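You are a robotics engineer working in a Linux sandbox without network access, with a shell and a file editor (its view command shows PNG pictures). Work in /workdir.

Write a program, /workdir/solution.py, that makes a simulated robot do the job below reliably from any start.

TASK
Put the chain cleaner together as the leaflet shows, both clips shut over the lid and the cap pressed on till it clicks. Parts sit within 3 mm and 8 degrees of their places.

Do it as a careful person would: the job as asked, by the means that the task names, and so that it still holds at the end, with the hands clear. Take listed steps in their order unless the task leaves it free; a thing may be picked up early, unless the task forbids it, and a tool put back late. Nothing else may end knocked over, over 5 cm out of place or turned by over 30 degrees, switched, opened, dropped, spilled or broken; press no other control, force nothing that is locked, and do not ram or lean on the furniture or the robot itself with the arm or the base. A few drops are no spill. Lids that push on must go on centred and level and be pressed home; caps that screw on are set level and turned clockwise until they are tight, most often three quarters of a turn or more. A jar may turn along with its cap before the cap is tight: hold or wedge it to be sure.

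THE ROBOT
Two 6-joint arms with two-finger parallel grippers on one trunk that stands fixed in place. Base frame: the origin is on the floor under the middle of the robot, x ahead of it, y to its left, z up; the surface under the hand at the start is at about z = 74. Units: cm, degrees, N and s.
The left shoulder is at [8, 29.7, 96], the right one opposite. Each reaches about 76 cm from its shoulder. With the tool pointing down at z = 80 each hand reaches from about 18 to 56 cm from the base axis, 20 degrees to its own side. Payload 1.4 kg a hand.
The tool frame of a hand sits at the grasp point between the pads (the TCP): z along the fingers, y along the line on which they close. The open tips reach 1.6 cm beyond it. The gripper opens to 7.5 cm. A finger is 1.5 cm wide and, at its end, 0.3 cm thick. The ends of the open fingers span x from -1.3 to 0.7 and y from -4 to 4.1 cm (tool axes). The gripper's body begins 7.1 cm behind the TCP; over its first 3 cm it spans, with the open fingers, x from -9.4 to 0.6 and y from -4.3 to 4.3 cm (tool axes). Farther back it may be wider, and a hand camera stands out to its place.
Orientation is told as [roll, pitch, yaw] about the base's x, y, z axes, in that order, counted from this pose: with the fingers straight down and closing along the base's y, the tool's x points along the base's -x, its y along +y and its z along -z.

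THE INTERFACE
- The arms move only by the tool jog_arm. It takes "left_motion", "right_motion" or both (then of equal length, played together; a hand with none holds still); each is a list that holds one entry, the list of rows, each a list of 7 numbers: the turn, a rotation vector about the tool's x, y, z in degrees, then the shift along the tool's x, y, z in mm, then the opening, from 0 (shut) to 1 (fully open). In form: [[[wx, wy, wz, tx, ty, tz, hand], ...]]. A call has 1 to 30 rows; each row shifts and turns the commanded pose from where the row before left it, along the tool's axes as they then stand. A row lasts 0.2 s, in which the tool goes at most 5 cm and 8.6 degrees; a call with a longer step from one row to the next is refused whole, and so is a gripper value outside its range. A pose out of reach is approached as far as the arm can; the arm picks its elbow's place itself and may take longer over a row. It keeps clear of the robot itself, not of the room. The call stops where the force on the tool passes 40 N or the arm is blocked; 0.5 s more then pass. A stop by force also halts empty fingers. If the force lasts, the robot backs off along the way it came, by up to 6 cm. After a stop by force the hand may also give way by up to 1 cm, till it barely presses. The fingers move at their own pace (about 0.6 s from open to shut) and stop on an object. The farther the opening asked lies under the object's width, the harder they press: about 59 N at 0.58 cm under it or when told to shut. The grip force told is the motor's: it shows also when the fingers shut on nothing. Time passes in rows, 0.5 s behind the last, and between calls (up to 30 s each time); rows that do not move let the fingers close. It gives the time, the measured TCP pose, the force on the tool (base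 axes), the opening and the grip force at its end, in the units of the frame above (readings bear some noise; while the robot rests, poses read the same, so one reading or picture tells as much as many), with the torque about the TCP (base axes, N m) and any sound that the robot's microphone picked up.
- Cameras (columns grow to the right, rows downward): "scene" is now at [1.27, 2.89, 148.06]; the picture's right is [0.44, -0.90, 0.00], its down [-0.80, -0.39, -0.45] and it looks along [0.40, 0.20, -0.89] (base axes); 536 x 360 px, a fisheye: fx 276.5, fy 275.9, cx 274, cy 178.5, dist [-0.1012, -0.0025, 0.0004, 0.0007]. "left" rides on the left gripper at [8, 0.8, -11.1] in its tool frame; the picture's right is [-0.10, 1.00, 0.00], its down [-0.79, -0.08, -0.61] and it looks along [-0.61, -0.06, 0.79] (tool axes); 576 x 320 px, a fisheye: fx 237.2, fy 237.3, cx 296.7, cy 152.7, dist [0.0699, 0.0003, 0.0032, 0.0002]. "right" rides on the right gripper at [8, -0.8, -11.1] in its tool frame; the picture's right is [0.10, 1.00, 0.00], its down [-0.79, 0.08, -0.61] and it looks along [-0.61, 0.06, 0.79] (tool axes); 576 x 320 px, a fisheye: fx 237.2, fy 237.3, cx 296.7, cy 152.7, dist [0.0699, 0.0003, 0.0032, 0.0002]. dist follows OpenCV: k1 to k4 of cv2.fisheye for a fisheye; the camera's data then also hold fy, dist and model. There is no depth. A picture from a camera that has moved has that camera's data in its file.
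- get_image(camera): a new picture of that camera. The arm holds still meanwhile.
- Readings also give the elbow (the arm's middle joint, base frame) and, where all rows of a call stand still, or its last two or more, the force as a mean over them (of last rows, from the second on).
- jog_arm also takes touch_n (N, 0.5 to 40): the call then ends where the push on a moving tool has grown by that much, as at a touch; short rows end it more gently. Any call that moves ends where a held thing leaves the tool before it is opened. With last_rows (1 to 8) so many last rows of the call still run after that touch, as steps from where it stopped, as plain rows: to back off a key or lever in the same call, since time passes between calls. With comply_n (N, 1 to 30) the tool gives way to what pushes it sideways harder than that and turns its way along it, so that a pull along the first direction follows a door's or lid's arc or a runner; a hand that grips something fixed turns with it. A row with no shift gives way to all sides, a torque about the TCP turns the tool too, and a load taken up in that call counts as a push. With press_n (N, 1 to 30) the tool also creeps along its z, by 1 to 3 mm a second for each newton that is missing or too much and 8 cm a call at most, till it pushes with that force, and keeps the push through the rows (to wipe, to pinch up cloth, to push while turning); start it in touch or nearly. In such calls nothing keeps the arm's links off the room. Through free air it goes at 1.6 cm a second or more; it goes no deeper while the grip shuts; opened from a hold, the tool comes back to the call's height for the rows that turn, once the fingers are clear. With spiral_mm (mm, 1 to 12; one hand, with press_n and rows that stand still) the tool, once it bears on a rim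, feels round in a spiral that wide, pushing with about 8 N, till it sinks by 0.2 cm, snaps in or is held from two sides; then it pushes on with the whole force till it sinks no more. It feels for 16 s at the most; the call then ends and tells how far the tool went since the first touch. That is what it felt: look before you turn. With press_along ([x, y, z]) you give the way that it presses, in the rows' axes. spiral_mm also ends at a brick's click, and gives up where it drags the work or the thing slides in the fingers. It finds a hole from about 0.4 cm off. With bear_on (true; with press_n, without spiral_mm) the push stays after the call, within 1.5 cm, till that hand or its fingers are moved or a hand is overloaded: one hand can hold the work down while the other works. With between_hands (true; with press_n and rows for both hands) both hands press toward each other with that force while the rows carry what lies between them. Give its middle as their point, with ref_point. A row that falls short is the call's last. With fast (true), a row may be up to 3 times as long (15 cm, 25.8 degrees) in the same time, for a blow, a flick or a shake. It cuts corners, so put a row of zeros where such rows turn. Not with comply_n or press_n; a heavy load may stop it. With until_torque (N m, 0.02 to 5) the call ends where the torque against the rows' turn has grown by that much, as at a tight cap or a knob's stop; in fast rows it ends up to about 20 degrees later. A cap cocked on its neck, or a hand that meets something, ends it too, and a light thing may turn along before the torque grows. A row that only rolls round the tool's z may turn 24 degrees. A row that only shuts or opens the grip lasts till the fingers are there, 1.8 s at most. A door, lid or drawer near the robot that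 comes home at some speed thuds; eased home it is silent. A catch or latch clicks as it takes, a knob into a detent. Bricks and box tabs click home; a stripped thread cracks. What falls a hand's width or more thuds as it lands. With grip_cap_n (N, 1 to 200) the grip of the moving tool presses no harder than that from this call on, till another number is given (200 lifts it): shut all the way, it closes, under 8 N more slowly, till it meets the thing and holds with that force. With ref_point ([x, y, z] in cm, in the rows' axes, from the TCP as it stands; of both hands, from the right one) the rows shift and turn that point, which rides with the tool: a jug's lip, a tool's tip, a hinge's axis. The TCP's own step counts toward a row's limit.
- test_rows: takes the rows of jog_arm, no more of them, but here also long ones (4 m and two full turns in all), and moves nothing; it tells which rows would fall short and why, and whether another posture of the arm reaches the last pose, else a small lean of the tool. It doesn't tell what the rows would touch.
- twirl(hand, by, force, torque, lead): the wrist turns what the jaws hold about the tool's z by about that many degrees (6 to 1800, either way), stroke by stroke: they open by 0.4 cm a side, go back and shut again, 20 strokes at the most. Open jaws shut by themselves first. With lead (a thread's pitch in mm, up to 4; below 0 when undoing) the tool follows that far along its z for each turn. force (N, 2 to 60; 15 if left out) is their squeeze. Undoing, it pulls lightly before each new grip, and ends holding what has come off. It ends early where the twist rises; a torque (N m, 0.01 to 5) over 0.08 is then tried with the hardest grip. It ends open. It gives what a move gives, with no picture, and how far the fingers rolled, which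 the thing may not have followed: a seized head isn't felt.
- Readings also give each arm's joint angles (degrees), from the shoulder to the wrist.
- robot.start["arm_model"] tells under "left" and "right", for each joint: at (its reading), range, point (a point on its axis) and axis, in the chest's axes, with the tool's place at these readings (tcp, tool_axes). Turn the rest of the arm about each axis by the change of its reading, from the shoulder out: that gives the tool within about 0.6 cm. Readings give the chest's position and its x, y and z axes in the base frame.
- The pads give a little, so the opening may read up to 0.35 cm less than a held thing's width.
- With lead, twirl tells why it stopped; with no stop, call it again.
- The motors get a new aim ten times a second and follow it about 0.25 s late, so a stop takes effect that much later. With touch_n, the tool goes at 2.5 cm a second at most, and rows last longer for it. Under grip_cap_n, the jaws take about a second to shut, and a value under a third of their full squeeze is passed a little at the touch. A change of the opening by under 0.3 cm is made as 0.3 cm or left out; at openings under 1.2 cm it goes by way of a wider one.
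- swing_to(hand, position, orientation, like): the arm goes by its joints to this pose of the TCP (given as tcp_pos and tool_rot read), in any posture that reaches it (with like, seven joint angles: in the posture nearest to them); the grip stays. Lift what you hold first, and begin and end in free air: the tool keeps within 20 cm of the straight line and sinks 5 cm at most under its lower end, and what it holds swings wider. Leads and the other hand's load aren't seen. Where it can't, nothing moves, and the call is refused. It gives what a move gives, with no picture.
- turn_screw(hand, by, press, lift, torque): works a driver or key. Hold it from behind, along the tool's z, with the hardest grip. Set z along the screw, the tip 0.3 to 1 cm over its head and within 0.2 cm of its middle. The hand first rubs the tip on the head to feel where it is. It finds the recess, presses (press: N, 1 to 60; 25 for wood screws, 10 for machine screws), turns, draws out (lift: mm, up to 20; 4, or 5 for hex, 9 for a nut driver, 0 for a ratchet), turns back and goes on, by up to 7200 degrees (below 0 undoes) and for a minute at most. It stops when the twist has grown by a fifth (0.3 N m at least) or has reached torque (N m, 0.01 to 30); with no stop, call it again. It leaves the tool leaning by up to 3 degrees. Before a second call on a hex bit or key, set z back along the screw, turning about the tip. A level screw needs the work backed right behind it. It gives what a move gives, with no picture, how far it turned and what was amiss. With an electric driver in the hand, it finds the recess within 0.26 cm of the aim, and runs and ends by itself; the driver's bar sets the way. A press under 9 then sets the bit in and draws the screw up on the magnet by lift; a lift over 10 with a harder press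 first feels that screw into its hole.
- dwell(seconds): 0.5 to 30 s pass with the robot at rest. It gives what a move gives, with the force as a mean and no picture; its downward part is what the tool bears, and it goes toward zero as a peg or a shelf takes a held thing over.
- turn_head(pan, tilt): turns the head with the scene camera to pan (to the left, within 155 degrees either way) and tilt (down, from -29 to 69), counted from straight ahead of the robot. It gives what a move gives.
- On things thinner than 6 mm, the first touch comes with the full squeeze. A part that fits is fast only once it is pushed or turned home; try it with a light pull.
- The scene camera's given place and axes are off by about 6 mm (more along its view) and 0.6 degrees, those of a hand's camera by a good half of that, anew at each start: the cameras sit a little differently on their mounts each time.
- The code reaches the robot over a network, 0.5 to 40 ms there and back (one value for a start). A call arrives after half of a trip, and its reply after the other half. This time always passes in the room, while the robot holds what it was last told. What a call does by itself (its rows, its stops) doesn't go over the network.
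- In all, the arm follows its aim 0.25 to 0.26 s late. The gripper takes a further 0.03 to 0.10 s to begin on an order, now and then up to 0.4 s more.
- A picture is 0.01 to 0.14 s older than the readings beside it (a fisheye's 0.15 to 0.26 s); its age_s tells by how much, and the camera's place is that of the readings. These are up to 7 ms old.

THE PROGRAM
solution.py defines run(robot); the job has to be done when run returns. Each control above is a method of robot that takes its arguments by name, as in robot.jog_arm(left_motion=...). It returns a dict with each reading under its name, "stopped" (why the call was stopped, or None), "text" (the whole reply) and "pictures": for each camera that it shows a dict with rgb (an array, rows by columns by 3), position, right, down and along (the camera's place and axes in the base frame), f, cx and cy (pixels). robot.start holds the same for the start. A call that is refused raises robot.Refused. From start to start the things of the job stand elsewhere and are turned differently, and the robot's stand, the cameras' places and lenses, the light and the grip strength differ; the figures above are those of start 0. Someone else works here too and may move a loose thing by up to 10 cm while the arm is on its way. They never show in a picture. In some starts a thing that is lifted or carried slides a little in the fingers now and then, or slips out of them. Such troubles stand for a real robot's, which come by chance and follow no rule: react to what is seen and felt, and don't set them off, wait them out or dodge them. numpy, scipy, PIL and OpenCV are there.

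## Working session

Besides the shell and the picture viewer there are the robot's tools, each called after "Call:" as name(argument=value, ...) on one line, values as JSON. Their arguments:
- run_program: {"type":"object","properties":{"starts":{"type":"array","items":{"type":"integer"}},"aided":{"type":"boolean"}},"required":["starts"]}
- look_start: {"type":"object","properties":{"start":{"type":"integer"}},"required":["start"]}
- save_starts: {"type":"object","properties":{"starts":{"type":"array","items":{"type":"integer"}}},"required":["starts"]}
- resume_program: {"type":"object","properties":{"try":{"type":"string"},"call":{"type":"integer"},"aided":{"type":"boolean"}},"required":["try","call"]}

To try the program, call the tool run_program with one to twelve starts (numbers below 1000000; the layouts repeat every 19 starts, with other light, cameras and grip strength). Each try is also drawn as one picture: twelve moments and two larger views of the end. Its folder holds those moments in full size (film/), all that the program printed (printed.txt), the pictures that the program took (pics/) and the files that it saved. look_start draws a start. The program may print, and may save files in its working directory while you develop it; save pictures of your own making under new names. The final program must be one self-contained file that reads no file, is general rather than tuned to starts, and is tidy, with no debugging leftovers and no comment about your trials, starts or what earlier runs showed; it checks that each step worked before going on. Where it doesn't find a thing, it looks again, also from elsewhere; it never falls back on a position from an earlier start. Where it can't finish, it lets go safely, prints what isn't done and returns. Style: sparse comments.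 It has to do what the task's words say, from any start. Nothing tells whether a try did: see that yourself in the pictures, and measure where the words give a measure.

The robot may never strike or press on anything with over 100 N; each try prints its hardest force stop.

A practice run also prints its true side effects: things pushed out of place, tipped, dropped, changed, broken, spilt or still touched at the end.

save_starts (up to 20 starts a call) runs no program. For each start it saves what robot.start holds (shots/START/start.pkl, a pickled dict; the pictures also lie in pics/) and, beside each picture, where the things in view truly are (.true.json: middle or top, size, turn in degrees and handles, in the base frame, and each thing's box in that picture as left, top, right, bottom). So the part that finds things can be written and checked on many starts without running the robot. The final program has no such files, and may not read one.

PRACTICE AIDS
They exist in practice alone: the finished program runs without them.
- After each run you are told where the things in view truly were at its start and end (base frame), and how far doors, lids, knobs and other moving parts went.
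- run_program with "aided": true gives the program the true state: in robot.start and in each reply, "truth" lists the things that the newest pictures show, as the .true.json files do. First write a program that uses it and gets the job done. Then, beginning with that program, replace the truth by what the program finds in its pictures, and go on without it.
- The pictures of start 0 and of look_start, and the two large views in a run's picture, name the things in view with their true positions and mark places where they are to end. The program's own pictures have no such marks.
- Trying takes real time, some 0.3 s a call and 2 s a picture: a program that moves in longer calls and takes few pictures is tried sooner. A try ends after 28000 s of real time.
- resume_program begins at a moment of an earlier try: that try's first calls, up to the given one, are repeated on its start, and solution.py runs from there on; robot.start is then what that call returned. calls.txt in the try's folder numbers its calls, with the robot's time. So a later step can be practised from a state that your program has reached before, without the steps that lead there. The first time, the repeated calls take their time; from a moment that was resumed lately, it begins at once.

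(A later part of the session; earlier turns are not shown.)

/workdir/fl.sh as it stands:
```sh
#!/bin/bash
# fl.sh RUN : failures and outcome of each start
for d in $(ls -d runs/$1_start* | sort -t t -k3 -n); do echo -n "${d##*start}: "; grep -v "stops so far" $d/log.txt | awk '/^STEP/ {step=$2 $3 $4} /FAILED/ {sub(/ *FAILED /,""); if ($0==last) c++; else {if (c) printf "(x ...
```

Call:
run_program(starts=[124,132,133,134,135,136,137,138,139,140,141,142], aided=true)

```text
start 124: the program ran to its end; ended at 1161 s after 705 calls; force stops 0; side effects: none; picture: runs/053_start124/film.png
truly, at the start (base frame, cm): blue cleaner tub middle [52.5, 26.0, 76.4], turned 153.0 degrees; round magnet middle [49.9, 13.2, 75.1], turned 53.0 degrees; yellow sponge middle [41.6, -4.2, 76.7], turned 53.0 degrees; brush wheel middle [44.6, 10.3, 75.6], turned 7.0 degrees; paddle wheel middle [27.8, 7.8, 75.6], turned -83.0 degrees; brush wheel middle [60.3, 4.8, 75.6], turned -97.0 degrees; clear cleaner lid middle [70.2, 8.2, 75.8], turned -41.0 degrees; black handle middle [37.9, 30.3, 75.1], turned 153.0 degrees; orange filler cap middle [46.9, -13.3, 74.6], turned -49.0 degrees; back orange clip middle [49.4, 21.8, 77.6], turned to 80.0 degrees (shut 0.0, open 80.0); front orange clip middle [53.0, 28.9, 77.6], turned to 80.0 degrees (shut 0.0, open 80.0); scrap tray middle [25.7, 41.0, 75.1], turned -45.0 degrees; twenty-one tooth sprocket middle [55.5, -21.7, 77.7], turned -62.0 degrees; new seal middle [17.1, 44.7, 74.5], turned -45.0 degrees; sixteen tooth sprocket middle [63.3, -13.6, 77.7], turned -74.0 degrees; worn seal middle [22.8, 50.4, 74.5], turned -45.0 degrees
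truly, at the end (base frame, cm): blue cleaner tub middle [33.9, 18.6, 76.4], turned -21.0 degrees; round magnet middle [38.3, 14.6, 75.5], turned -104.0 degrees; yellow sponge middle [40.1, 17.4, 77.1], turned -22.0 degrees; brush wheel middle [29.7, 21.5, 78.1], turned -21.0 degrees; paddle wheel middle [33.3, 20.0, 78.1], turned -21.0 degrees; brush wheel middle [36.9, 18.6, 78.1], turned 158.0 degrees; clear cleaner lid middle [34.3, 19.6, 80.0], turned -21.0 degrees; black handle middle [27.9, 14.9, 75.3], turned -21.0 degrees; orange filler cap middle [34.3, 19.6, 81.8], turned -9.0 degrees; worn seal middle [22.8, 50.4, 74.5], turned -45.0 degrees; scrap tray middle [25.7, 41.0, 75.1], turned -45.0 degrees; leaflet middle [29.7, 72.9, 87.3], turned -45.0 degrees; back orange clip middle [36.1, 21.9, 78.7], turned to 0.0 degrees (shut 0.0, open 80.0); front orange clip middle [34.1, 16.8, 78.7], turned to 0.0 degrees (shut 0.0, open 80.0)
truly, parts that move: back orange clip turns from 0 (shut) to 80 (open) degrees: 80 at the start, -0 to 80.8 on the way, 0 at the end; front orange clip turns from 0 (shut) to 80 (open) degrees: 80 at the start, -0 to 80.9 on the way, 0 at the end

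start 132: the program ran to its end; ended at 1064 s after 617 calls; force stops 0; side effects: none; picture: runs/053_start132/film.png
truly, at the start (base frame, cm): blue cleaner tub middle [43.2, 18.4, 76.4], turned -160.0 degrees; round magnet middle [48.6, 4.7, 75.1], turned -113.0 degrees; yellow sponge middle [65.0, 24.3, 76.7], turned 115.0 degrees; brush wheel middle [61.1, 42.9, 75.6], turned 20.0 degrees; paddle wheel middle [59.2, 26.8, 75.6], turned 13.0 degrees; brush wheel middle [36.4, 43.0, 75.6], turned -60.0 degrees; clear cleaner lid middle [60.3, 1.8, 75.8], turned -72.0 degrees; black handle middle [51.0, 31.9, 75.1], turned -64.0 degrees; orange filler cap middle [55.2, 19.7, 74.6], turned -163.0 degrees; twenty-one tooth sprocket middle [28.9, -9.6, 77.7], turned -107.0 degrees; sixteen tooth sprocket middle [40.1, -9.4, 77.7], turned -119.0 degrees; front orange clip middle [41.4, 20.9, 77.6], turned to 80.0 degrees (shut 0.0, open 80.0); nineteen tooth sprocket middle [28.5, -21.0, 77.7], turned -104.0 degrees; fifteen tooth sprocket middle [39.1, -19.4, 77.7], turned -83.0 degrees; thirteen tooth sprocket middle [49.5, -10.2, 77.7], turned -112.0 degrees; sprocket board middle [38.7, -20.0, 76.0], turned -90.0 degrees
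truly, at the end (base frame, cm): blue cleaner tub middle [34.1, 17.5, 76.4], turned -22.0 degrees; round magnet middle [38.4, 13.5, 75.5], turned -105.0 degrees; yellow sponge middle [40.2, 16.3, 77.1], turned -22.0 degrees; brush wheel middle [29.9, 20.4, 78.1], turned -22.0 degrees; paddle wheel middle [33.5, 19.0, 78.1], turned -22.0 degrees; brush wheel middle [37.1, 17.5, 78.1], turned -22.0 degrees; clear cleaner lid middle [34.5, 18.6, 80.0], turned -22.0 degrees; black handle middle [28.1, 13.9, 75.3], turned -22.0 degrees; orange filler cap middle [34.5, 18.6, 81.8], turned -76.0 degrees; blue spacer middle [27.3, -40.7, 77.1], turned -90.0 degrees; blue spacer middle [33.7, -40.7, 77.1], turned -90.0 degrees; seventeen tooth sprocket middle [28.3, -31.2, 77.7], turned -68.0 degrees; spacer board middle [33.7, -47.0, 75.7], turned -90.0 degrees; blue spacer middle [40.1, -40.7, 77.1], turned -90.0 degrees; fourteen tooth sprocket middle [38.5, -29.6, 77.7], turned -74.0 degrees; nineteen tooth sprocket middle [28.5, -21.0, 77.7], turned -104.0 degrees
truly, parts that move: front orange clip turns from 0 (shut) to 80 (open) degrees: 80 at the start, -0 to 81.1 on the way, 0.1 at the end; back orange clip turns from 0 (shut) to 80 (open) degrees: 80 at the start, -0 to 80.9 on the way, 0 at the end

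start 133: the program ran to its end; ended at 965 s after 582 calls; force stops 0; side effects: none; picture: runs/053_start133/film.png
truly, at the start (base frame, cm): blue cleaner tub middle [35.6, 14.5, 76.4], turned 1.0 degrees; round magnet middle [36.9, -6.6, 75.1], turned 162.0 degrees; yellow sponge middle [43.8, 22.3, 76.7], turned 58.0 degrees; brush wheel middle [55.5, 6.9, 75.6], turned 132.0 degrees; paddle wheel middle [41.3, 5.8, 75.6], turned -117.0 degrees; brush wheel middle [50.1, 13.8, 75.6], turned -174.0 degrees; clear cleaner lid middle [47.4, -9.5, 75.8], turned -118.0 degrees; black handle middle [34.4, 28.0, 75.1], turned 6.0 degrees; orange filler cap middle [35.3, 8.2, 74.6], turned -102.0 degrees; back orange clip middle [36.4, 19.6, 77.6], turned to 80.0 degrees (shut 0.0, open 80.0); front orange clip middle [36.5, 11.6, 77.6], turned to 80.0 degrees (shut 0.0, open 80.0); twenty-one tooth sprocket middle [23.9, -24.6, 77.7], turned -107.0 degrees; sixteen tooth sprocket middle [35.1, -24.4, 77.7], turned -119.0 degrees; scrap tray middle [47.2, 40.8, 75.1], turned -90.0 degrees; thirteen tooth sprocket middle [44.5, -25.2, 77.7], turned -112.0 degrees; new seal middle [43.7, 49.5, 74.5], turned -90.0 degrees
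truly, at the end (base frame, cm): blue cleaner tub middle [35.3, 18.5, 76.4], turned -21.0 degrees; round magnet middle [39.7, 14.6, 75.5], turned 21.0 degrees; yellow sponge middle [41.4, 17.5, 77.1], turned -21.0 degrees; brush wheel middle [38.4, 18.6, 78.1], turned 159.0 degrees; paddle wheel middle [34.7, 20.0, 78.1], turned -20.0 degrees; brush wheel middle [31.1, 21.4, 78.1], turned 159.0 degrees; clear cleaner lid middle [35.7, 19.6, 80.0], turned 160.0 degrees; black handle middle [29.4, 14.8, 75.3], turned -21.0 degrees; orange filler cap middle [35.7, 19.6, 81.8], turned -89.0 degrees; seventeen tooth sprocket middle [23.3, -46.2, 77.7], turned -68.0 degrees; nineteen tooth sprocket middle [23.5, -36.0, 77.7], turned -104.0 degrees; blue spacer middle [22.3, -55.7, 77.1], turned -90.0 degrees; fourteen tooth sprocket middle [33.5, -44.6, 77.7], turned -74.0 degrees; blue spacer middle [28.7, -55.7, 77.1], turned -90.0 degrees; fifteen tooth sprocket middle [34.1, -34.4, 77.7], turned -83.0 degrees; blue spacer middle [35.1, -55.7, 77.1], turned -90.0 degrees
truly, parts that move: back orange clip turns from 0 (shut) to 80 (open) degrees: 80 at the start, -0 to 80.6 on the way, 0 at the end; front orange clip turns from 0 (shut) to 80 (open) degrees: 80 at the start, -0 to 80.8 on the way, 0 at the end

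start 134: the program ran to its end; ended at 954 s after 593 calls; force stops 0; side effects: none; picture: runs/053_start134/film.png
truly, at the start (base frame, cm): blue cleaner tub middle [41.3, 4.5, 76.4], turned -72.0 degrees; round magnet middle [47.4, 11.3, 75.1], turned -45.0 degrees; yellow sponge middle [76.6, 20.2, 76.7], turned 49.0 degrees; brush wheel middle [38.8, 41.4, 75.6], turned 32.0 degrees; paddle wheel middle [47.9, 18.5, 75.6], turned 114.0 degrees; brush wheel middle [40.5, 27.7, 75.6], turned -17.0 degrees; clear cleaner lid middle [60.0, 9.4, 75.8], turned -47.0 degrees; black handle middle [22.6, 27.0, 75.1], turned 180.0 degrees; orange filler cap middle [46.8, -8.4, 74.6], turned -160.0 degrees; front orange clip middle [38.8, 2.8, 77.6], turned to 80.0 degrees (shut 0.0, open 80.0); back orange clip middle [46.4, 5.3, 77.6], turned to 80.0 degrees (shut 0.0, open 80.0); scrap tray middle [25.7, 41.0, 75.1], turned -45.0 degrees; new seal middle [17.1, 44.7, 74.5], turned -45.0 degrees; leaflet middle [61.1, 41.4, 87.3], turned -42.0 degrees; worn seal middle [22.8, 50.4, 74.5], turned -45.0 degrees; twenty-one tooth sprocket middle [55.5, -21.7, 77.7], turned -62.0 degrees
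truly, at the end (base frame, cm): blue cleaner tub middle [34.8, 17.8, 76.4], turned -23.0 degrees; yellow sponge middle [40.8, 16.5, 77.1], turned -23.0 degrees; brush wheel middle [37.9, 17.7, 78.1], turned -23.0 degrees; paddle wheel middle [34.2, 19.2, 78.1], turned 157.0 degrees; brush wheel middle [30.6, 20.7, 78.1], turned -23.0 degrees; clear cleaner lid middle [60.0, 9.4, 75.8], turned -47.0 degrees; black handle middle [22.6, 27.0, 75.1], turned 180.0 degrees; orange filler cap middle [46.8, -8.4, 74.6], turned -160.0 degrees; new seal middle [17.1, 44.7, 74.5], turned -45.0 degrees; scrap tray middle [25.7, 41.0, 75.1], turned -45.0 degrees; worn seal middle [22.8, 50.4, 74.5], turned -45.0 degrees; leaflet middle [29.7, 72.9, 87.3], turned -45.0 degrees; back orange clip middle [37.6, 22.1, 77.6], turned to 80.7 degrees (shut 0.0, open 80.0); front orange clip middle [34.5, 14.8, 77.6], turned to 81.0 degrees (shut 0.0, open 80.0); leaflet middle [61.1, 42.3, 87.3], turned -41.0 degrees
truly, parts that move: front orange clip turns from 0 (shut) to 80 (open) degrees: 80 at the start, 80 to 81 on the way, 81 at the end; back orange clip turns from 0 (shut) to 80 (open) degrees: 80 at the start, 80 to 80.7 on the way, 80.7 at the end

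start 135: the program ran to its end; ended at 1138 s after 648 calls; force stops 0; side effects: none; picture: runs/053_start135/film.png
truly, at the start (base frame, cm): blue cleaner tub middle [47.9, 12.6, 76.4], turned -102.0 degrees; round magnet middle [46.9, -7.2, 75.1], turned -11.0 degrees; yellow sponge middle [51.0, -11.8, 76.7], turned 169.0 degrees; brush wheel middle [46.9, 25.2, 75.6], turned -42.0 degrees; paddle wheel middle [64.5, 31.4, 75.6], turned 179.0 degrees; brush wheel middle [58.2, 14.2, 75.6], turned 90.0 degrees; clear cleaner lid middle [57.3, -7.0, 75.8], turned -89.0 degrees; black handle middle [60.3, 5.3, 75.1], turned 98.0 degrees; orange filler cap middle [63.6, 0.4, 74.6], turned -71.0 degrees; twenty-one tooth sprocket middle [28.9, -19.6, 77.7], turned -107.0 degrees; sixteen tooth sprocket middle [40.1, -19.4, 77.7], turned -119.0 degrees; fifteen tooth sprocket middle [39.1, -29.4, 77.7], turned -83.0 degrees; nineteen tooth sprocket middle [28.5, -31.0, 77.7], turned -104.0 degrees; thirteen tooth sprocket middle [49.5, -20.2, 77.7], turned -112.0 degrees; sprocket board middle [38.7, -30.0, 76.0], turned -90.0 degrees; twelve tooth sprocket middle [48.7, -29.8, 77.7], turned -121.0 degrees
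truly, at the end (base frame, cm): blue cleaner tub middle [33.7, 18.0, 76.4], turned -20.0 degrees; round magnet middle [38.2, 14.1, 75.5], turned -136.0 degrees; yellow sponge middle [39.8, 16.9, 77.1], turned -20.0 degrees; brush wheel middle [29.4, 20.8, 78.1], turned -20.0 degrees; paddle wheel middle [33.1, 19.4, 78.1], turned 160.0 degrees; brush wheel middle [36.7, 18.0, 78.1], turned -20.0 degrees; clear cleaner lid middle [34.1, 19.0, 80.0], turned -20.0 degrees; black handle middle [27.8, 14.2, 75.3], turned -20.0 degrees; orange filler cap middle [34.1, 19.0, 81.8], turned -33.0 degrees; seventeen tooth sprocket middle [28.3, -41.2, 77.7], turned -68.0 degrees; blue spacer middle [27.3, -50.7, 77.1], turned -90.0 degrees; nineteen tooth sprocket middle [28.5, -31.0, 77.7], turned -104.0 degrees; blue spacer middle [33.7, -50.7, 77.1], turned -90.0 degrees; fourteen tooth sprocket middle [38.5, -39.6, 77.7], turned -74.0 degrees; blue spacer middle [40.1, -50.7, 77.1], turned -90.0 degrees; spacer board middle [33.7, -57.0, 75.7], turned -90.0 degrees
truly, parts that move: front orange clip turns from 0 (shut) to 80 (open) degrees: 80 at the start, -0 to 80.7 on the way, 0 at the end; back orange clip turns from 0 (shut) to 80 (open) degrees: 80 at the start, -0 to 80.6 on the way, 0 at the end

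start 136: the program ran to its end; ended at 998 s after 590 calls; force stops 0; side effects: none; picture: runs/053_start136/film.png
truly, at the start (base frame, cm): blue cleaner tub middle [37.5, 17.3, 76.4], turned -92.0 degrees; yellow sponge middle [56.6, 7.1, 76.7], turned -147.0 degrees; brush wheel middle [53.7, 14.4, 75.6], turned -8.0 degrees; paddle wheel middle [63.5, 23.5, 75.6], turned -155.0 degrees; brush wheel middle [45.9, 9.5, 75.6], turned 25.0 degrees; clear cleaner lid middle [57.0, -5.8, 75.8], turned -109.0 degrees; black handle middle [54.7, 27.0, 75.1], turned -160.0 degrees; orange filler cap middle [28.0, 2.1, 74.6], turned -135.0 degrees; seventeen tooth sprocket middle [28.3, -41.2, 77.7], turned -68.0 degrees; fourteen tooth sprocket middle [38.5, -39.6, 77.7], turned -74.0 degrees; nineteen tooth sprocket middle [28.5, -31.0, 77.7], turned -104.0 degrees; front orange clip middle [34.6, 16.5, 77.6], turned to 80.0 degrees (shut 0.0, open 80.0); blue spacer middle [27.3, -50.7, 77.1], turned -90.0 degrees; blue spacer middle [33.7, -50.7, 77.1], turned -90.0 degrees; blue spacer middle [40.1, -50.7, 77.1], turned -90.0 degrees; back orange clip middle [42.6, 16.2, 77.6], turned to 80.0 degrees (shut 0.0, open 80.0)
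truly, at the end (base frame, cm): blue cleaner tub middle [34.6, 19.0, 76.4], turned -20.0 degrees; round magnet middle [39.0, 15.1, 75.5], turned 8.0 degrees; yellow sponge middle [40.7, 18.0, 77.1], turned 159.0 degrees; brush wheel middle [30.3, 21.7, 78.1], turned -20.0 degrees; paddle wheel middle [33.9, 20.4, 78.1], turned 161.0 degrees; brush wheel middle [37.6, 19.1, 78.1], turned -19.0 degrees; clear cleaner lid middle [35.0, 20.0, 80.0], turned 161.0 degrees; black handle middle [28.8, 15.1, 75.3], turned -20.0 degrees; orange filler cap middle [35.0, 20.0, 81.8], turned -109.0 degrees; seventeen tooth sprocket middle [28.3, -41.2, 77.7], turned -68.0 degrees; blue spacer middle [27.3, -50.7, 77.1], turned -90.0 degrees; nineteen tooth sprocket middle [28.5, -31.0, 77.7], turned -104.0 degrees; blue spacer middle [33.7, -50.7, 77.1], turned -90.0 degrees; fourteen tooth sprocket middle [38.5, -39.6, 77.7], turned -74.0 degrees; blue spacer middle [40.1, -50.7, 77.1], turned -90.0 degrees; spacer board middle [33.7, -57.0, 75.7], turned -90.0 degrees
truly, parts that move: front orange clip turns from 0 (shut) to 80 (open) degrees: 80 at the start, -0 to 80.8 on the way, 0 at the end; back orange clip turns from 0 (shut) to 80 (open) degrees: 80 at the start, -0 to 80.7 on the way, 0 at the end

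start 137: the program ran to its end; ended at 1154 s after 638 calls; force stops 0; side effects: none; picture: runs/053_start137/film.png
truly, at the start (base frame, cm): blue cleaner tub middle [55.2, 32.0, 76.4], turned -112.0 degrees; round magnet middle [43.4, 17.2, 75.1], turned -96.0 degrees; yellow sponge middle [38.6, 14.2, 76.7], turned 91.0 degrees; paddle wheel middle [51.3, 11.8, 75.6], turned -33.0 degrees; brush wheel middle [37.2, 39.5, 75.6], turned 131.0 degrees; clear cleaner lid middle [60.8, 10.0, 75.8], turned 80.0 degrees; black handle middle [41.0, 32.0, 75.1], turned 94.0 degrees; orange filler cap middle [62.7, -5.0, 74.6], turned 130.0 degrees; twenty-one tooth sprocket middle [28.9, -9.6, 77.7], turned -107.0 degrees; sixteen tooth sprocket middle [40.1, -9.4, 77.7], turned -119.0 degrees; nineteen tooth sprocket middle [28.5, -21.0, 77.7], turned -104.0 degrees; fifteen tooth sprocket middle [39.1, -19.4, 77.7], turned -83.0 degrees; front orange clip middle [52.2, 32.3, 77.6], turned to 80.0 degrees (shut 0.0, open 80.0); sprocket board middle [38.7, -20.0, 76.0], turned -90.0 degrees; thirteen tooth sprocket middle [49.5, -10.2, 77.7], turned -112.0 degrees; twelve tooth sprocket middle [48.7, -19.8, 77.7], turned -121.0 degrees
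truly, at the end (base frame, cm): blue cleaner tub middle [36.3, 18.3, 76.4], turned -20.0 degrees; round magnet middle [40.7, 14.4, 75.5], turned 165.0 degrees; yellow sponge middle [42.5, 17.3, 77.1], turned 160.0 degrees; brush wheel middle [39.3, 18.4, 78.1], turned -20.0 degrees; paddle wheel middle [35.7, 19.8, 78.1], turned -20.0 degrees; brush wheel middle [32.0, 21.1, 78.1], turned 160.0 degrees; clear cleaner lid middle [36.7, 19.4, 80.0], turned 160.0 degrees; black handle middle [30.5, 14.5, 75.3], turned -20.0 degrees; orange filler cap middle [36.7, 19.4, 81.8], turned -179.0 degrees; blue spacer middle [27.3, -40.7, 77.1], turned -90.0 degrees; blue spacer middle [33.7, -40.7, 77.1], turned -90.0 degrees; seventeen tooth sprocket middle [28.3, -31.2, 77.7], turned -68.0 degrees; spacer board middle [33.7, -47.0, 75.7], turned -90.0 degrees; blue spacer middle [40.1, -40.7, 77.1], turned -90.0 degrees; fourteen tooth sprocket middle [38.5, -29.6, 77.7], turned -74.0 degrees; nineteen tooth sprocket middle [28.5, -21.0, 77.7], turned -104.0 degrees
truly, parts that move: front orange clip turns from 0 (shut) to 80 (open) degrees: 80 at the start, -0 to 82.2 on the way, 0 at the end; back orange clip turns from 0 (shut) to 80 (open) degrees: 80 at the start, -0 to 82.9 on the way, 0.1 at the end

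start 138: the program ran to its end; ended at 1041 s after 612 calls; force stops 0; side effects: none; picture: runs/053_start138/film.png
truly, at the start (base frame, cm): blue cleaner tub middle [53.1, 7.5, 76.4], turned 166.0 degrees; yellow sponge middle [55.9, -2.5, 76.7], turned 148.0 degrees; brush wheel middle [45.5, -2.9, 75.6], turned -119.0 degrees; paddle wheel middle [39.8, 3.9, 75.6], turned -178.0 degrees; brush wheel middle [39.0, 20.8, 75.6], turned 177.0 degrees; clear cleaner lid middle [31.1, -9.4, 75.8], turned 53.0 degrees; black handle middle [48.8, 22.4, 75.1], turned -30.0 degrees; orange filler cap middle [40.9, 12.6, 74.6], turned -45.0 degrees; seventeen tooth sprocket middle [23.3, -46.2, 77.7], turned -68.0 degrees; fourteen tooth sprocket middle [33.5, -44.6, 77.7], turned -74.0 degrees; nineteen tooth sprocket middle [23.5, -36.0, 77.7], turned -104.0 degrees; blue spacer middle [28.7, -55.7, 77.1], turned -90.0 degrees; fifteen tooth sprocket middle [34.1, -34.4, 77.7], turned -83.0 degrees; blue spacer middle [22.3, -55.7, 77.1], turned -90.0 degrees; blue spacer middle [35.1, -55.7, 77.1], turned -90.0 degrees; eleven tooth sprocket middle [42.9, -44.2, 77.7], turned -106.0 degrees
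truly, at the end (base frame, cm): blue cleaner tub middle [35.9, 24.6, 76.4], turned -10.0 degrees; round magnet middle [40.9, 21.6, 75.5], turned -157.0 degrees; yellow sponge middle [42.1, 24.7, 77.1], turned 170.0 degrees; brush wheel middle [38.8, 25.3, 78.1], turned 170.0 degrees; paddle wheel middle [35.0, 25.9, 78.1], turned 170.0 degrees; brush wheel middle [31.2, 26.6, 78.1], turned 170.0 degrees; clear cleaner lid middle [36.1, 25.7, 80.1], turned 170.0 degrees; black handle middle [30.8, 19.8, 75.3], turned -10.0 degrees; orange filler cap middle [36.1, 25.7, 81.8], turned -24.0 degrees; seventeen tooth sprocket middle [23.3, -46.2, 77.7], turned -68.0 degrees; nineteen tooth sprocket middle [23.5, -36.0, 77.7], turned -104.0 degrees; blue spacer middle [22.3, -55.7, 77.1], turned -90.0 degrees; fourteen tooth sprocket middle [33.5, -44.6, 77.7], turned -74.0 degrees; blue spacer middle [28.7, -55.7, 77.1], turned -90.0 degrees; fifteen tooth sprocket middle [34.1, -34.4, 77.7], turned -83.0 degrees; blue spacer middle [35.1, -55.7, 77.1], turned -90.0 degrees
truly, parts that move: back orange clip turns from 0 (shut) to 80 (open) degrees: 80 at the start, -0 to 80.8 on the way, 0 at the end; front orange clip turns from 0 (shut) to 80 (open) degrees: 80 at the start, -0 to 81.1 on the way, 0 at the end

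start 139: the program ran to its end; ended at 982 s after 593 calls; force stops 0; side effects: none; picture: runs/053_start139/film.png
truly, at the start (base frame, cm): blue cleaner tub middle [34.2, 16.2, 76.4], turned 18.0 degrees; round magnet middle [28.5, 5.0, 75.1], turned 82.0 degrees; yellow sponge middle [55.9, 1.6, 76.7], turned 162.0 degrees; brush wheel middle [58.7, 18.0, 75.6], turned -52.0 degrees; paddle wheel middle [45.2, 2.3, 75.6], turned -16.0 degrees; brush wheel middle [36.4, 30.8, 75.6], turned -4.0 degrees; clear cleaner lid middle [53.8, -7.3, 75.8], turned 0.0 degrees; black handle middle [45.6, 23.3, 75.1], turned -3.0 degrees; orange filler cap middle [36.4, 7.6, 74.6], turned -137.0 degrees; sixteen tooth sprocket middle [35.1, -24.4, 77.7], turned -119.0 degrees; twenty-one tooth sprocket middle [23.9, -24.6, 77.7], turned -107.0 degrees; thirteen tooth sprocket middle [44.5, -25.2, 77.7], turned -112.0 degrees; fifteen tooth sprocket middle [34.1, -34.4, 77.7], turned -83.0 degrees; new seal middle [43.7, 49.5, 74.5], turned -90.0 degrees; front orange clip middle [35.9, 13.7, 77.6], turned to 80.0 degrees (shut 0.0, open 80.0); nineteen tooth sprocket middle [23.5, -36.0, 77.7], turned -104.0 degrees
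truly, at the end (base frame, cm): blue cleaner tub middle [34.8, 17.9, 76.4], turned -22.0 degrees; round magnet middle [39.2, 13.9, 75.5], turned 1.0 degrees; yellow sponge middle [40.9, 16.7, 77.1], turned 159.0 degrees; brush wheel middle [30.6, 20.8, 78.1], turned -22.0 degrees; paddle wheel middle [34.2, 19.3, 78.1], turned -21.0 degrees; brush wheel middle [37.8, 17.9, 78.1], turned -22.0 degrees; clear cleaner lid middle [35.2, 19.0, 80.0], turned -21.0 degrees; black handle middle [28.8, 14.3, 75.3], turned -22.0 degrees; orange filler cap middle [35.2, 19.0, 81.8], turned -126.0 degrees; seventeen tooth sprocket middle [23.3, -46.2, 77.7], turned -68.0 degrees; nineteen tooth sprocket middle [23.5, -36.0, 77.7], turned -104.0 degrees; blue spacer middle [22.3, -55.7, 77.1], turned -90.0 degrees; fourteen tooth sprocket middle [33.5, -44.6, 77.7], turned -74.0 degrees; blue spacer middle [28.7, -55.7, 77.1], turned -90.0 degrees; fifteen tooth sprocket middle [34.1, -34.4, 77.7], turned -83.0 degrees; blue spacer middle [35.1, -55.7, 77.1], turned -90.0 degrees
truly, parts that move: front orange clip turns from 0 (shut) to 80 (open) degrees: 80 at the start, -0 to 80.8 on the way, 0 at the end; back orange clip turns from 0 (shut) to 80 (open) degrees: 80 at the start, -0 to 80.7 on the way, 0 at the end

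start 140: the program ran to its end; ended at 1037 s after 627 calls; force stops 0; side effects: none; picture: runs/053_start140/film.png
truly, at the start (base frame, cm): blue cleaner tub middle [45.2, 4.7, 76.4], turned 102.0 degrees; round magnet middle [39.9, 15.4, 75.1], turned -165.0 degrees; yellow sponge middle [41.0, -8.0, 76.7], turned 75.0 degrees; brush wheel middle [26.4, 12.1, 75.6], turned -150.0 degrees; paddle wheel middle [37.5, 42.9, 75.6], turned 81.0 degrees; brush wheel middle [34.9, 20.1, 75.6], turned -96.0 degrees; clear cleaner lid middle [59.2, 10.5, 75.8], turned -21.0 degrees; black handle middle [43.4, 26.1, 75.1], turned 96.0 degrees; orange filler cap middle [67.7, 3.4, 74.6], turned -136.0 degrees; back orange clip middle [40.0, 4.5, 77.6], turned to 80.0 degrees (shut 0.0, open 80.0); scrap tray middle [25.7, 41.0, 75.1], turned -45.0 degrees; front orange clip middle [47.8, 6.1, 77.6], turned to 80.0 degrees (shut 0.0, open 80.0); new seal middle [17.1, 44.7, 74.5], turned -45.0 degrees; worn seal middle [22.8, 50.4, 74.5], turned -45.0 degrees; leaflet middle [68.3, 32.2, 87.3], turned -37.0 degrees; twenty-one tooth sprocket middle [55.5, -21.7, 77.7], turned -62.0 degrees
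truly, at the end (base frame, cm): blue cleaner tub middle [34.3, 4.6, 76.4], turned -40.0 degrees; round magnet middle [37.2, -0.5, 75.5], turned 95.0 degrees; yellow sponge middle [39.6, 1.6, 77.1], turned 140.0 degrees; brush wheel middle [31.3, 8.7, 78.1], turned 140.0 degrees; paddle wheel middle [34.2, 6.2, 78.1], turned -40.0 degrees; brush wheel middle [37.2, 3.7, 78.1], turned -40.0 degrees; clear cleaner lid middle [35.0, 5.5, 80.0], turned -40.0 degrees; black handle middle [27.5, 3.1, 75.3], turned -40.0 degrees; orange filler cap middle [35.0, 5.5, 81.8], turned 166.0 degrees; worn seal middle [22.8, 50.4, 74.5], turned -45.0 degrees; scrap tray middle [25.7, 41.0, 75.1], turned -45.0 degrees; leaflet middle [29.7, 72.9, 87.3], turned -45.0 degrees
truly, parts that move: back orange clip turns from 0 (shut) to 80 (open) degrees: 80 at the start, -0 to 80.8 on the way, 0 at the end; front orange clip turns from 0 (shut) to 80 (open) degrees: 80 at the start, -0 to 81.1 on the way, 0 at the end

start 141: the program ran to its end; ended at 1112 s after 643 calls; force stops 0; side effects: none; picture: runs/053_start141/film.png
truly, at the start (base frame, cm): blue cleaner tub middle [43.7, 22.6, 76.4], turned 37.0 degrees; round magnet middle [48.9, 37.8, 75.1], turned 29.0 degrees; yellow sponge middle [31.4, 20.9, 76.7], turned -167.0 degrees; brush wheel middle [36.6, 42.3, 75.6], turned -109.0 degrees; paddle wheel middle [60.0, 34.0, 75.6], turned 136.0 degrees; brush wheel middle [61.9, 23.0, 75.6], turned 24.0 degrees; clear cleaner lid middle [54.5, 5.5, 75.8], turned 83.0 degrees; black handle middle [58.2, 16.9, 75.1], turned -93.0 degrees; orange filler cap middle [63.6, 8.7, 74.6], turned -144.0 degrees; twenty-one tooth sprocket middle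 [28.9, -9.6, 77.7], turned -107.0 degrees; sixteen tooth sprocket middle [40.1, -9.4, 77.7], turned -119.0 degrees; back orange clip middle [41.3, 27.2, 77.6], turned to 80.0 degrees (shut 0.0, open 80.0); nineteen tooth sprocket middle [28.5, -21.0, 77.7], turned -104.0 degrees; fifteen tooth sprocket middle [39.1, -19.4, 77.7], turned -83.0 degrees; front orange clip middle [46.1, 20.8, 77.6], turned to 80.0 degrees (shut 0.0, open 80.0); thirteen tooth sprocket middle [49.5, -10.2, 77.7], turned -112.0 degrees
truly, at the end (base frame, cm): blue cleaner tub middle [34.2, 19.0, 76.4], turned -20.0 degrees; round magnet middle [38.7, 15.2, 75.5], turned -39.0 degrees; yellow sponge middle [40.3, 18.0, 77.1], turned 160.0 degrees; brush wheel middle [37.2, 19.1, 78.1], turned 160.0 degrees; paddle wheel middle [33.6, 20.5, 78.1], turned 161.0 degrees; brush wheel middle [29.9, 21.8, 78.1], turned -20.0 degrees; clear cleaner lid middle [34.6, 20.1, 80.0], turned 161.0 degrees; black handle middle [28.4, 15.2, 75.3], turned -20.0 degrees; orange filler cap middle [34.6, 20.1, 81.8], turned -164.0 degrees; blue spacer middle [27.3, -40.7, 77.1], turned -90.0 degrees; blue spacer middle [33.7, -40.7, 77.1], turned -90.0 degrees; seventeen tooth sprocket middle [28.3, -31.2, 77.7], turned -68.0 degrees; spacer board middle [33.7, -47.0, 75.7], turned -90.0 degrees; blue spacer middle [40.1, -40.7, 77.1], turned -90.0 degrees; fourteen tooth sprocket middle [38.5, -29.6, 77.7], turned -74.0 degrees; nineteen tooth sprocket middle [28.5, -21.0, 77.7], turned -104.0 degrees
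truly, parts that move: back orange clip turns from 0 (shut) to 80 (open) degrees: 80 at the start, -0 to 80.9 on the way, 0 at the end; front orange clip turns from 0 (shut) to 80 (open) degrees: 80 at the start, -0 to 81 on the way, 0 at the end

start 142: the program ran to its end; ended at 1191 s after 670 calls; force stops 0; side effects: none; picture: runs/053_start142/film.png
truly, at the start (base frame, cm): blue cleaner tub middle [49.6, 12.7, 76.4], turned 2.0 degrees; round magnet middle [57.0, -6.3, 75.1], turned -21.0 degrees; yellow sponge middle [39.0, 22.1, 76.7], turned -114.0 degrees; brush wheel middle [69.7, 25.5, 75.6], turned -2.0 degrees; paddle wheel middle [49.0, -9.7, 75.6], turned 146.0 degrees; brush wheel middle [65.7, 12.4, 75.6], turned 68.0 degrees; clear cleaner lid middle [68.9, -2.9, 75.8], turned -94.0 degrees; black handle middle [49.6, 29.9, 75.1], turned -98.0 degrees; orange filler cap middle [60.7, -18.0, 74.6], turned -96.0 degrees; twenty-one tooth sprocket middle [33.9, -24.6, 77.7], turned -107.0 degrees; back orange clip middle [50.3, 17.8, 77.6], turned to 80.0 degrees (shut 0.0, open 80.0); front orange clip middle [50.5, 9.8, 77.6], turned to 80.0 degrees (shut 0.0, open 80.0); sixteen tooth sprocket middle [45.1, -24.4, 77.7], turned -119.0 degrees; nineteen tooth sprocket middle [33.5, -36.0, 77.7], turned -104.0 degrees; fifteen tooth sprocket middle [44.1, -34.4, 77.7], turned -83.0 degrees; thirteen tooth sprocket middle [54.5, -25.2, 77.7], turned -112.0 degrees
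truly, at the end (base frame, cm): blue cleaner tub middle [37.8, 11.7, 76.4], turned -28.0 degrees; round magnet middle [41.7, 7.2, 75.5], turned -96.0 degrees; yellow sponge middle [43.7, 9.9, 77.1], turned 152.0 degrees; brush wheel middle [40.8, 11.4, 78.1], turned -28.0 degrees; paddle wheel middle [37.4, 13.2, 78.1], turned 152.0 degrees; brush wheel middle [34.0, 15.0, 78.1], turned 152.0 degrees; clear cleaner lid middle [38.4, 12.7, 80.0], turned -27.0 degrees; black handle middle [31.5, 8.7, 75.3], turned -28.0 degrees; orange filler cap middle [38.4, 12.7, 81.8], turned -70.0 degrees; seventeen tooth sprocket middle [33.3, -46.2, 77.7], turned -68.0 degrees; nineteen tooth sprocket middle [33.5, -36.0, 77.7], turned -104.0 degrees; blue spacer middle [32.3, -55.7, 77.1], turned -90.0 degrees; blue spacer middle [38.7, -55.7, 77.1], turned -90.0 degrees; fourteen tooth sprocket middle [43.5, -44.6, 77.7], turned -74.0 degrees; twenty-one tooth sprocket middle [33.9, -24.6, 77.7], turned -107.0 degrees; fifteen tooth sprocket middle [44.1, -34.4, 77.7], turned -83.0 degrees
truly, parts that move: back orange clip turns from 0 (shut) to 80 (open) degrees: 80 at the start, -0 to 80.7 on the way, 0 at the end; front orange clip turns from 0 (shut) to 80 (open) degrees: 80 at the start, -0 to 80.8 on the way, 0 at the end
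```

```bash
cd /workdir; ./fl.sh 053 | cut -c1-420; grep -c REALIGN runs/053_*/log.txt | tr '\n' ' '; grep -n "handle" runs/053_start134/log.txt | grep -v "^.*\] [lr] " | cut -c1-120 | head -70
```

```text
124: ; right arm stopped: out of reach | ALL DONE | cpu 173 wall 1444 calls 705
132:  | ALL DONE | cpu 173 wall 1383 calls 617
133:  | ALL DONE | cpu 152 wall 1259 calls 582
134: ; left hand cannot reach there; handle is not where it was(x9) | NOT DONE ['handle', 'lid', 'back clip', 'front clip', 'cap'] | cpu 196 wall 1137 calls 593
135:  | ALL DONE | cpu 204 wall 1480 calls 648
136:  | ALL DONE | cpu 149 wall 1295 calls 590
137: ; tub is not where it was; left arm stopped: stopped in row 7 (left hand): held thing left tool; commanded pose is now measured one | ALL DONE | cpu 185 wall 1435 calls 638
138:  | ALL DONE | cpu 152 wall 1322 calls 596
139:  | ALL DONE | cpu 150 wall 1266 calls 577
140:  | ALL DONE | cpu 156 wall 1345 calls 627
141:  | ALL DONE | cpu 173 wall 1441 calls 643
142:  | ALL DONE | cpu 198 wall 1476 calls 670
runs/053_start124/log.txt:2 runs/053_start132/log.txt:0 runs/053_start133/log.txt:0 runs/053_start134/log.txt:1 runs/053_start135/log.txt:0 runs/053_start136/log.txt:1 runs/053_start137/log.txt:0 runs/053_start138/log.txt:0 runs/053_start139/log.txt:0 runs/053_start140/log.txt:0 runs/053_start141/log.txt:0 runs/053_start142/log.txt:0 10:      identify handle [22.2 25.4] 180 0.88 1.75 
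11:      identify handle [22.2 26.3] 2 0.88 1.65 
12:      identify handle [ 65.9 -17.8] 100 0.47 0.8 
13:      identify handle [ 62.8 -17.5] 85 0.46 0.75 
225:STEP fit ('handle',) 0
227:  move handle right 2.1 [39.   3.5] 90
229:      identify handle [22.2 31.5] 0 0.66 0.85 
230:      identify handle [22.3 32.4] 180 0.63 0.83 
231:      identify handle [45.6 36.8] -170 0.4 0.58 
232:    LOST handle
233:      identify handle [22.2 31.5] 0 0.66 0.85 
234:      identify handle [22.3 32.4] 180 0.63 0.83 
235:      identify handle [45.6 36.8] -170 0.4 0.58 
236:  FAILED the handle is not where it was
238:STEP fit ('handle',) 1
242:      identify handle [22.8 27.1] -178 0.91 1.83 
243:      identify handle [22.8 27.1] 2 0.89 1.35 
244:      identify handle [22.7 29.8] 2 0.61 0.99 
245:      identify handle [22.7 29.9] -178 0.57 0.89 
246:  move handle right 2.7 [34.  1.] 120
248:      identify handle [22.5 32.6] 0 0.8 1.0 
249:      identify handle [22.5 32.8] 180 0.75 0.84 
250:    LOST handle
251:      identify handle [22.5 32.6] 0 0.8 1.0 
252:      identify handle [22.5 32.8] 180 0.75 0.84 
253:  FAILED the handle is not where it was
255:STEP fit ('handle',) 2
258:      identify handle [22.7 27.2] -178 0.88 1.79 
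259:      identify handle [22.7 27.1] 2 0.83 1.26 
260:      identify handle [14.8 15.2] -178 0.52 0.86 
261:      identify handle [14.7 14.6] 0 0.52 0.85 
262:  move handle right 2.7 [34.  1.] 120
264:      identify handle [22.5 32.2] 0 0.8 1.0 
265:      identify handle [22.5 32.5] 180 0.77 0.96 
266:    LOST handle
267:      identify handle [22.5 32.2] 0 0.8 1.0 
268:      identify handle [22.5 32.5] 180 0.77 0.96 
269:  FAILED the handle is not where it was
271:STEP fit ('handle',) 3
274:      identify handle [22.6 27.2] -178 0.8 1.64 
275:      identify handle [22.6 27. ] 2 0.76 1.19 
276:      identify handle [14.9  3.7] -172 0.64 1.38 
277:      identify handle [15.3  3.2] 12 0.62 1.06 
278:  move handle right 2.7 [34.  1.] 120
280:      identify handle [22.4 32. ] 0 0.81 1.0 
281:      identify handle [22.5 32.6] 180 0.78 0.94 
282:    LOST handle
283:      identify handle [22.4 32. ] 0 0.81 1.0 
284:      identify handle [22.5 32.6] 180 0.78 0.94 
285:  FAILED the handle is not where it was
287:STEP fit ('handle',) 4
290:      identify handle [22.8 27.1] -178 0.93 1.84 
291:      identify handle [22.7 26.9] 2 0.91 1.44 
292:      identify handle [22.6 30.7] 2 0.53 0.82 
293:      identify handle [22.6 30.6] -178 0.51 0.83 
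294:  move handle right 2.7 [34.  1.] 120
296:      identify handle [22.5 32.1] 0 0.81 0.97 
297:      identify handle [22.5 32.4] 180 0.79 0.88 
298:    LOST handle
299:      identify handle [22.5 32.1] 0 0.81 0.97 
300:      identify handle [22.5 32.4] 180 0.79 0.88 
301:  FAILED the handle is not where it was
303:STEP fit ('handle',) 5
306:      identify handle [22.7 27.2] -178 0.82 1.71 
307:      identify handle [22.7 27. ] 2 0.77 1.29 
308:      identify handle [28.3 44.7] -130 0.54 0.85 
309:      identify handle [28.3 44.7] 42 0.54 0.83 
310:  move handle right 2.7 [34.  1.] 120
312:      identify handle [22.6 32.1] 0 0.81 1.01 
313:      identify handle [22.5 32.4] 180 0.78 0.97 
```

```bash
cd /workdir && cp -r src src_053 && ls && wc -l src/* && cat fl.sh seg.sh && cat build.sh
```

```text
__pycache__
build.sh
core.py
crop.py
crops.py
dev.py
dl.sh
e1.py
ed.py
exp.py
exp_drop.py
exp_fr.py
exp_h.py
exp_lid.py
exp_r.py
exp_self.py
exp_sp.py
exp_sw.py
exp_t.py
final_044.py
fl.sh
geo.py
hops.py
lay.pkl
lg.sh
lib0.py
lib1.py
mock.py
mont.py
off.py
pics
plotlay.py
raw.py
relerr.py
rep.py
res.sh
runs
rv.py
seg.sh
shots
show.py
shp.py
solution.py
src
src_027
src_031
src_035
src_037
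src_039
src_041
src_043
src_046
src_049
src_051
src_053
start0
t1.py
t10.py
t11.py
t12.py
t13.py
t14.py
t15.py
t16.py
t17.py
t18.py
t19.py
t2.py
t20.py
t21.py
t22.py
t23.py
t24.py
t25.py
t26.py
t27.py
t28.py
t3.py
t30.py
t31.py
t32.py
t33.py
t34.py
t35.py
t36.py
t37.py
t38.py
t39.py
t4.py
t40.py
t41.py
t42.py
t42b.py
t43.py
t44.py
t45.py
t46.py
t47.py
t5.py
t50.py
t51.py
t52.py
t53.py
t54.py
t55.py
t56.py
t57.py
t58.py
t59.py
t6.py
t60.py
t61.py
t62.py
t63.py
t64.py
t65.py
t66.py
t67.py
t68.py
t69.py
t7.py
t70.py
t71.py
t72.py
t73.py
t74.py
t75.py
t76.py
t77.py
t78.py
t79.py
t8.py
t80.py
t81.py
t82.py
t83.py
t84.py
t85.py
t86.py
t87.py
t88.py
t89.py
t9.py
t90.py
t91.py
t92.py
t93.py
t94.py
t95.py
tl.py
tmp
tubm.py
   100 src/a_base.py
    77 src/b_shapes.py
    63 src/c_models.py
   134 src/d_picture.py
    74 src/e_kin.py
   363 src/g_world.py
   185 src/h_rig.py
   221 src/i_find.py
   350 src/j_plan.py
   295 src/k_hands.py
   549 src/m_job.py
    11 src/z_run.py
  2422 total
#!/bin/bash
# fl.sh RUN : failures and outcome of each start
for d in $(ls -d runs/$1_start* | sort -t t -k3 -n); do echo -n "${d##*start}: "; grep -v "stops so far" $d/log.txt | awk '/^STEP/ {step=$2 $3 $4} /FAILED/ {sub(/ *FAILED /,""); if ($0==last) c++; else {if (c) printf "(x%d) ", c+1; c=0; printf "; %s", $0; last=$0}} /^ALL DONE|^NOT DONE|Error|^cpu/ {if (c) printf "(x%d)", c+1; c=0; printf " | %s", substr($0,1,60)}' | sed 's/the //g'; echo; done
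#!/bin/bash
# seg.sh RUN START 'failure text' before after : log around the first such line
grep -v "stops so far\|identify\|checkpoint\|  view\|  route" runs/$1_start$2/log.txt | grep -m1 -B$4 -A$5 "$3" | cut -c1-${6:-150}
#!/bin/bash
cd /workdir; cat src/[a-y]_*.py > core.py
if [ "$1" = final ]; then cat core.py src/z_run.py | grep -v '#D$' > solution.py; else cat core.py dev.py ${1:-exp.py} > solution.py; fi
python3 -m py_compile solution.py
```

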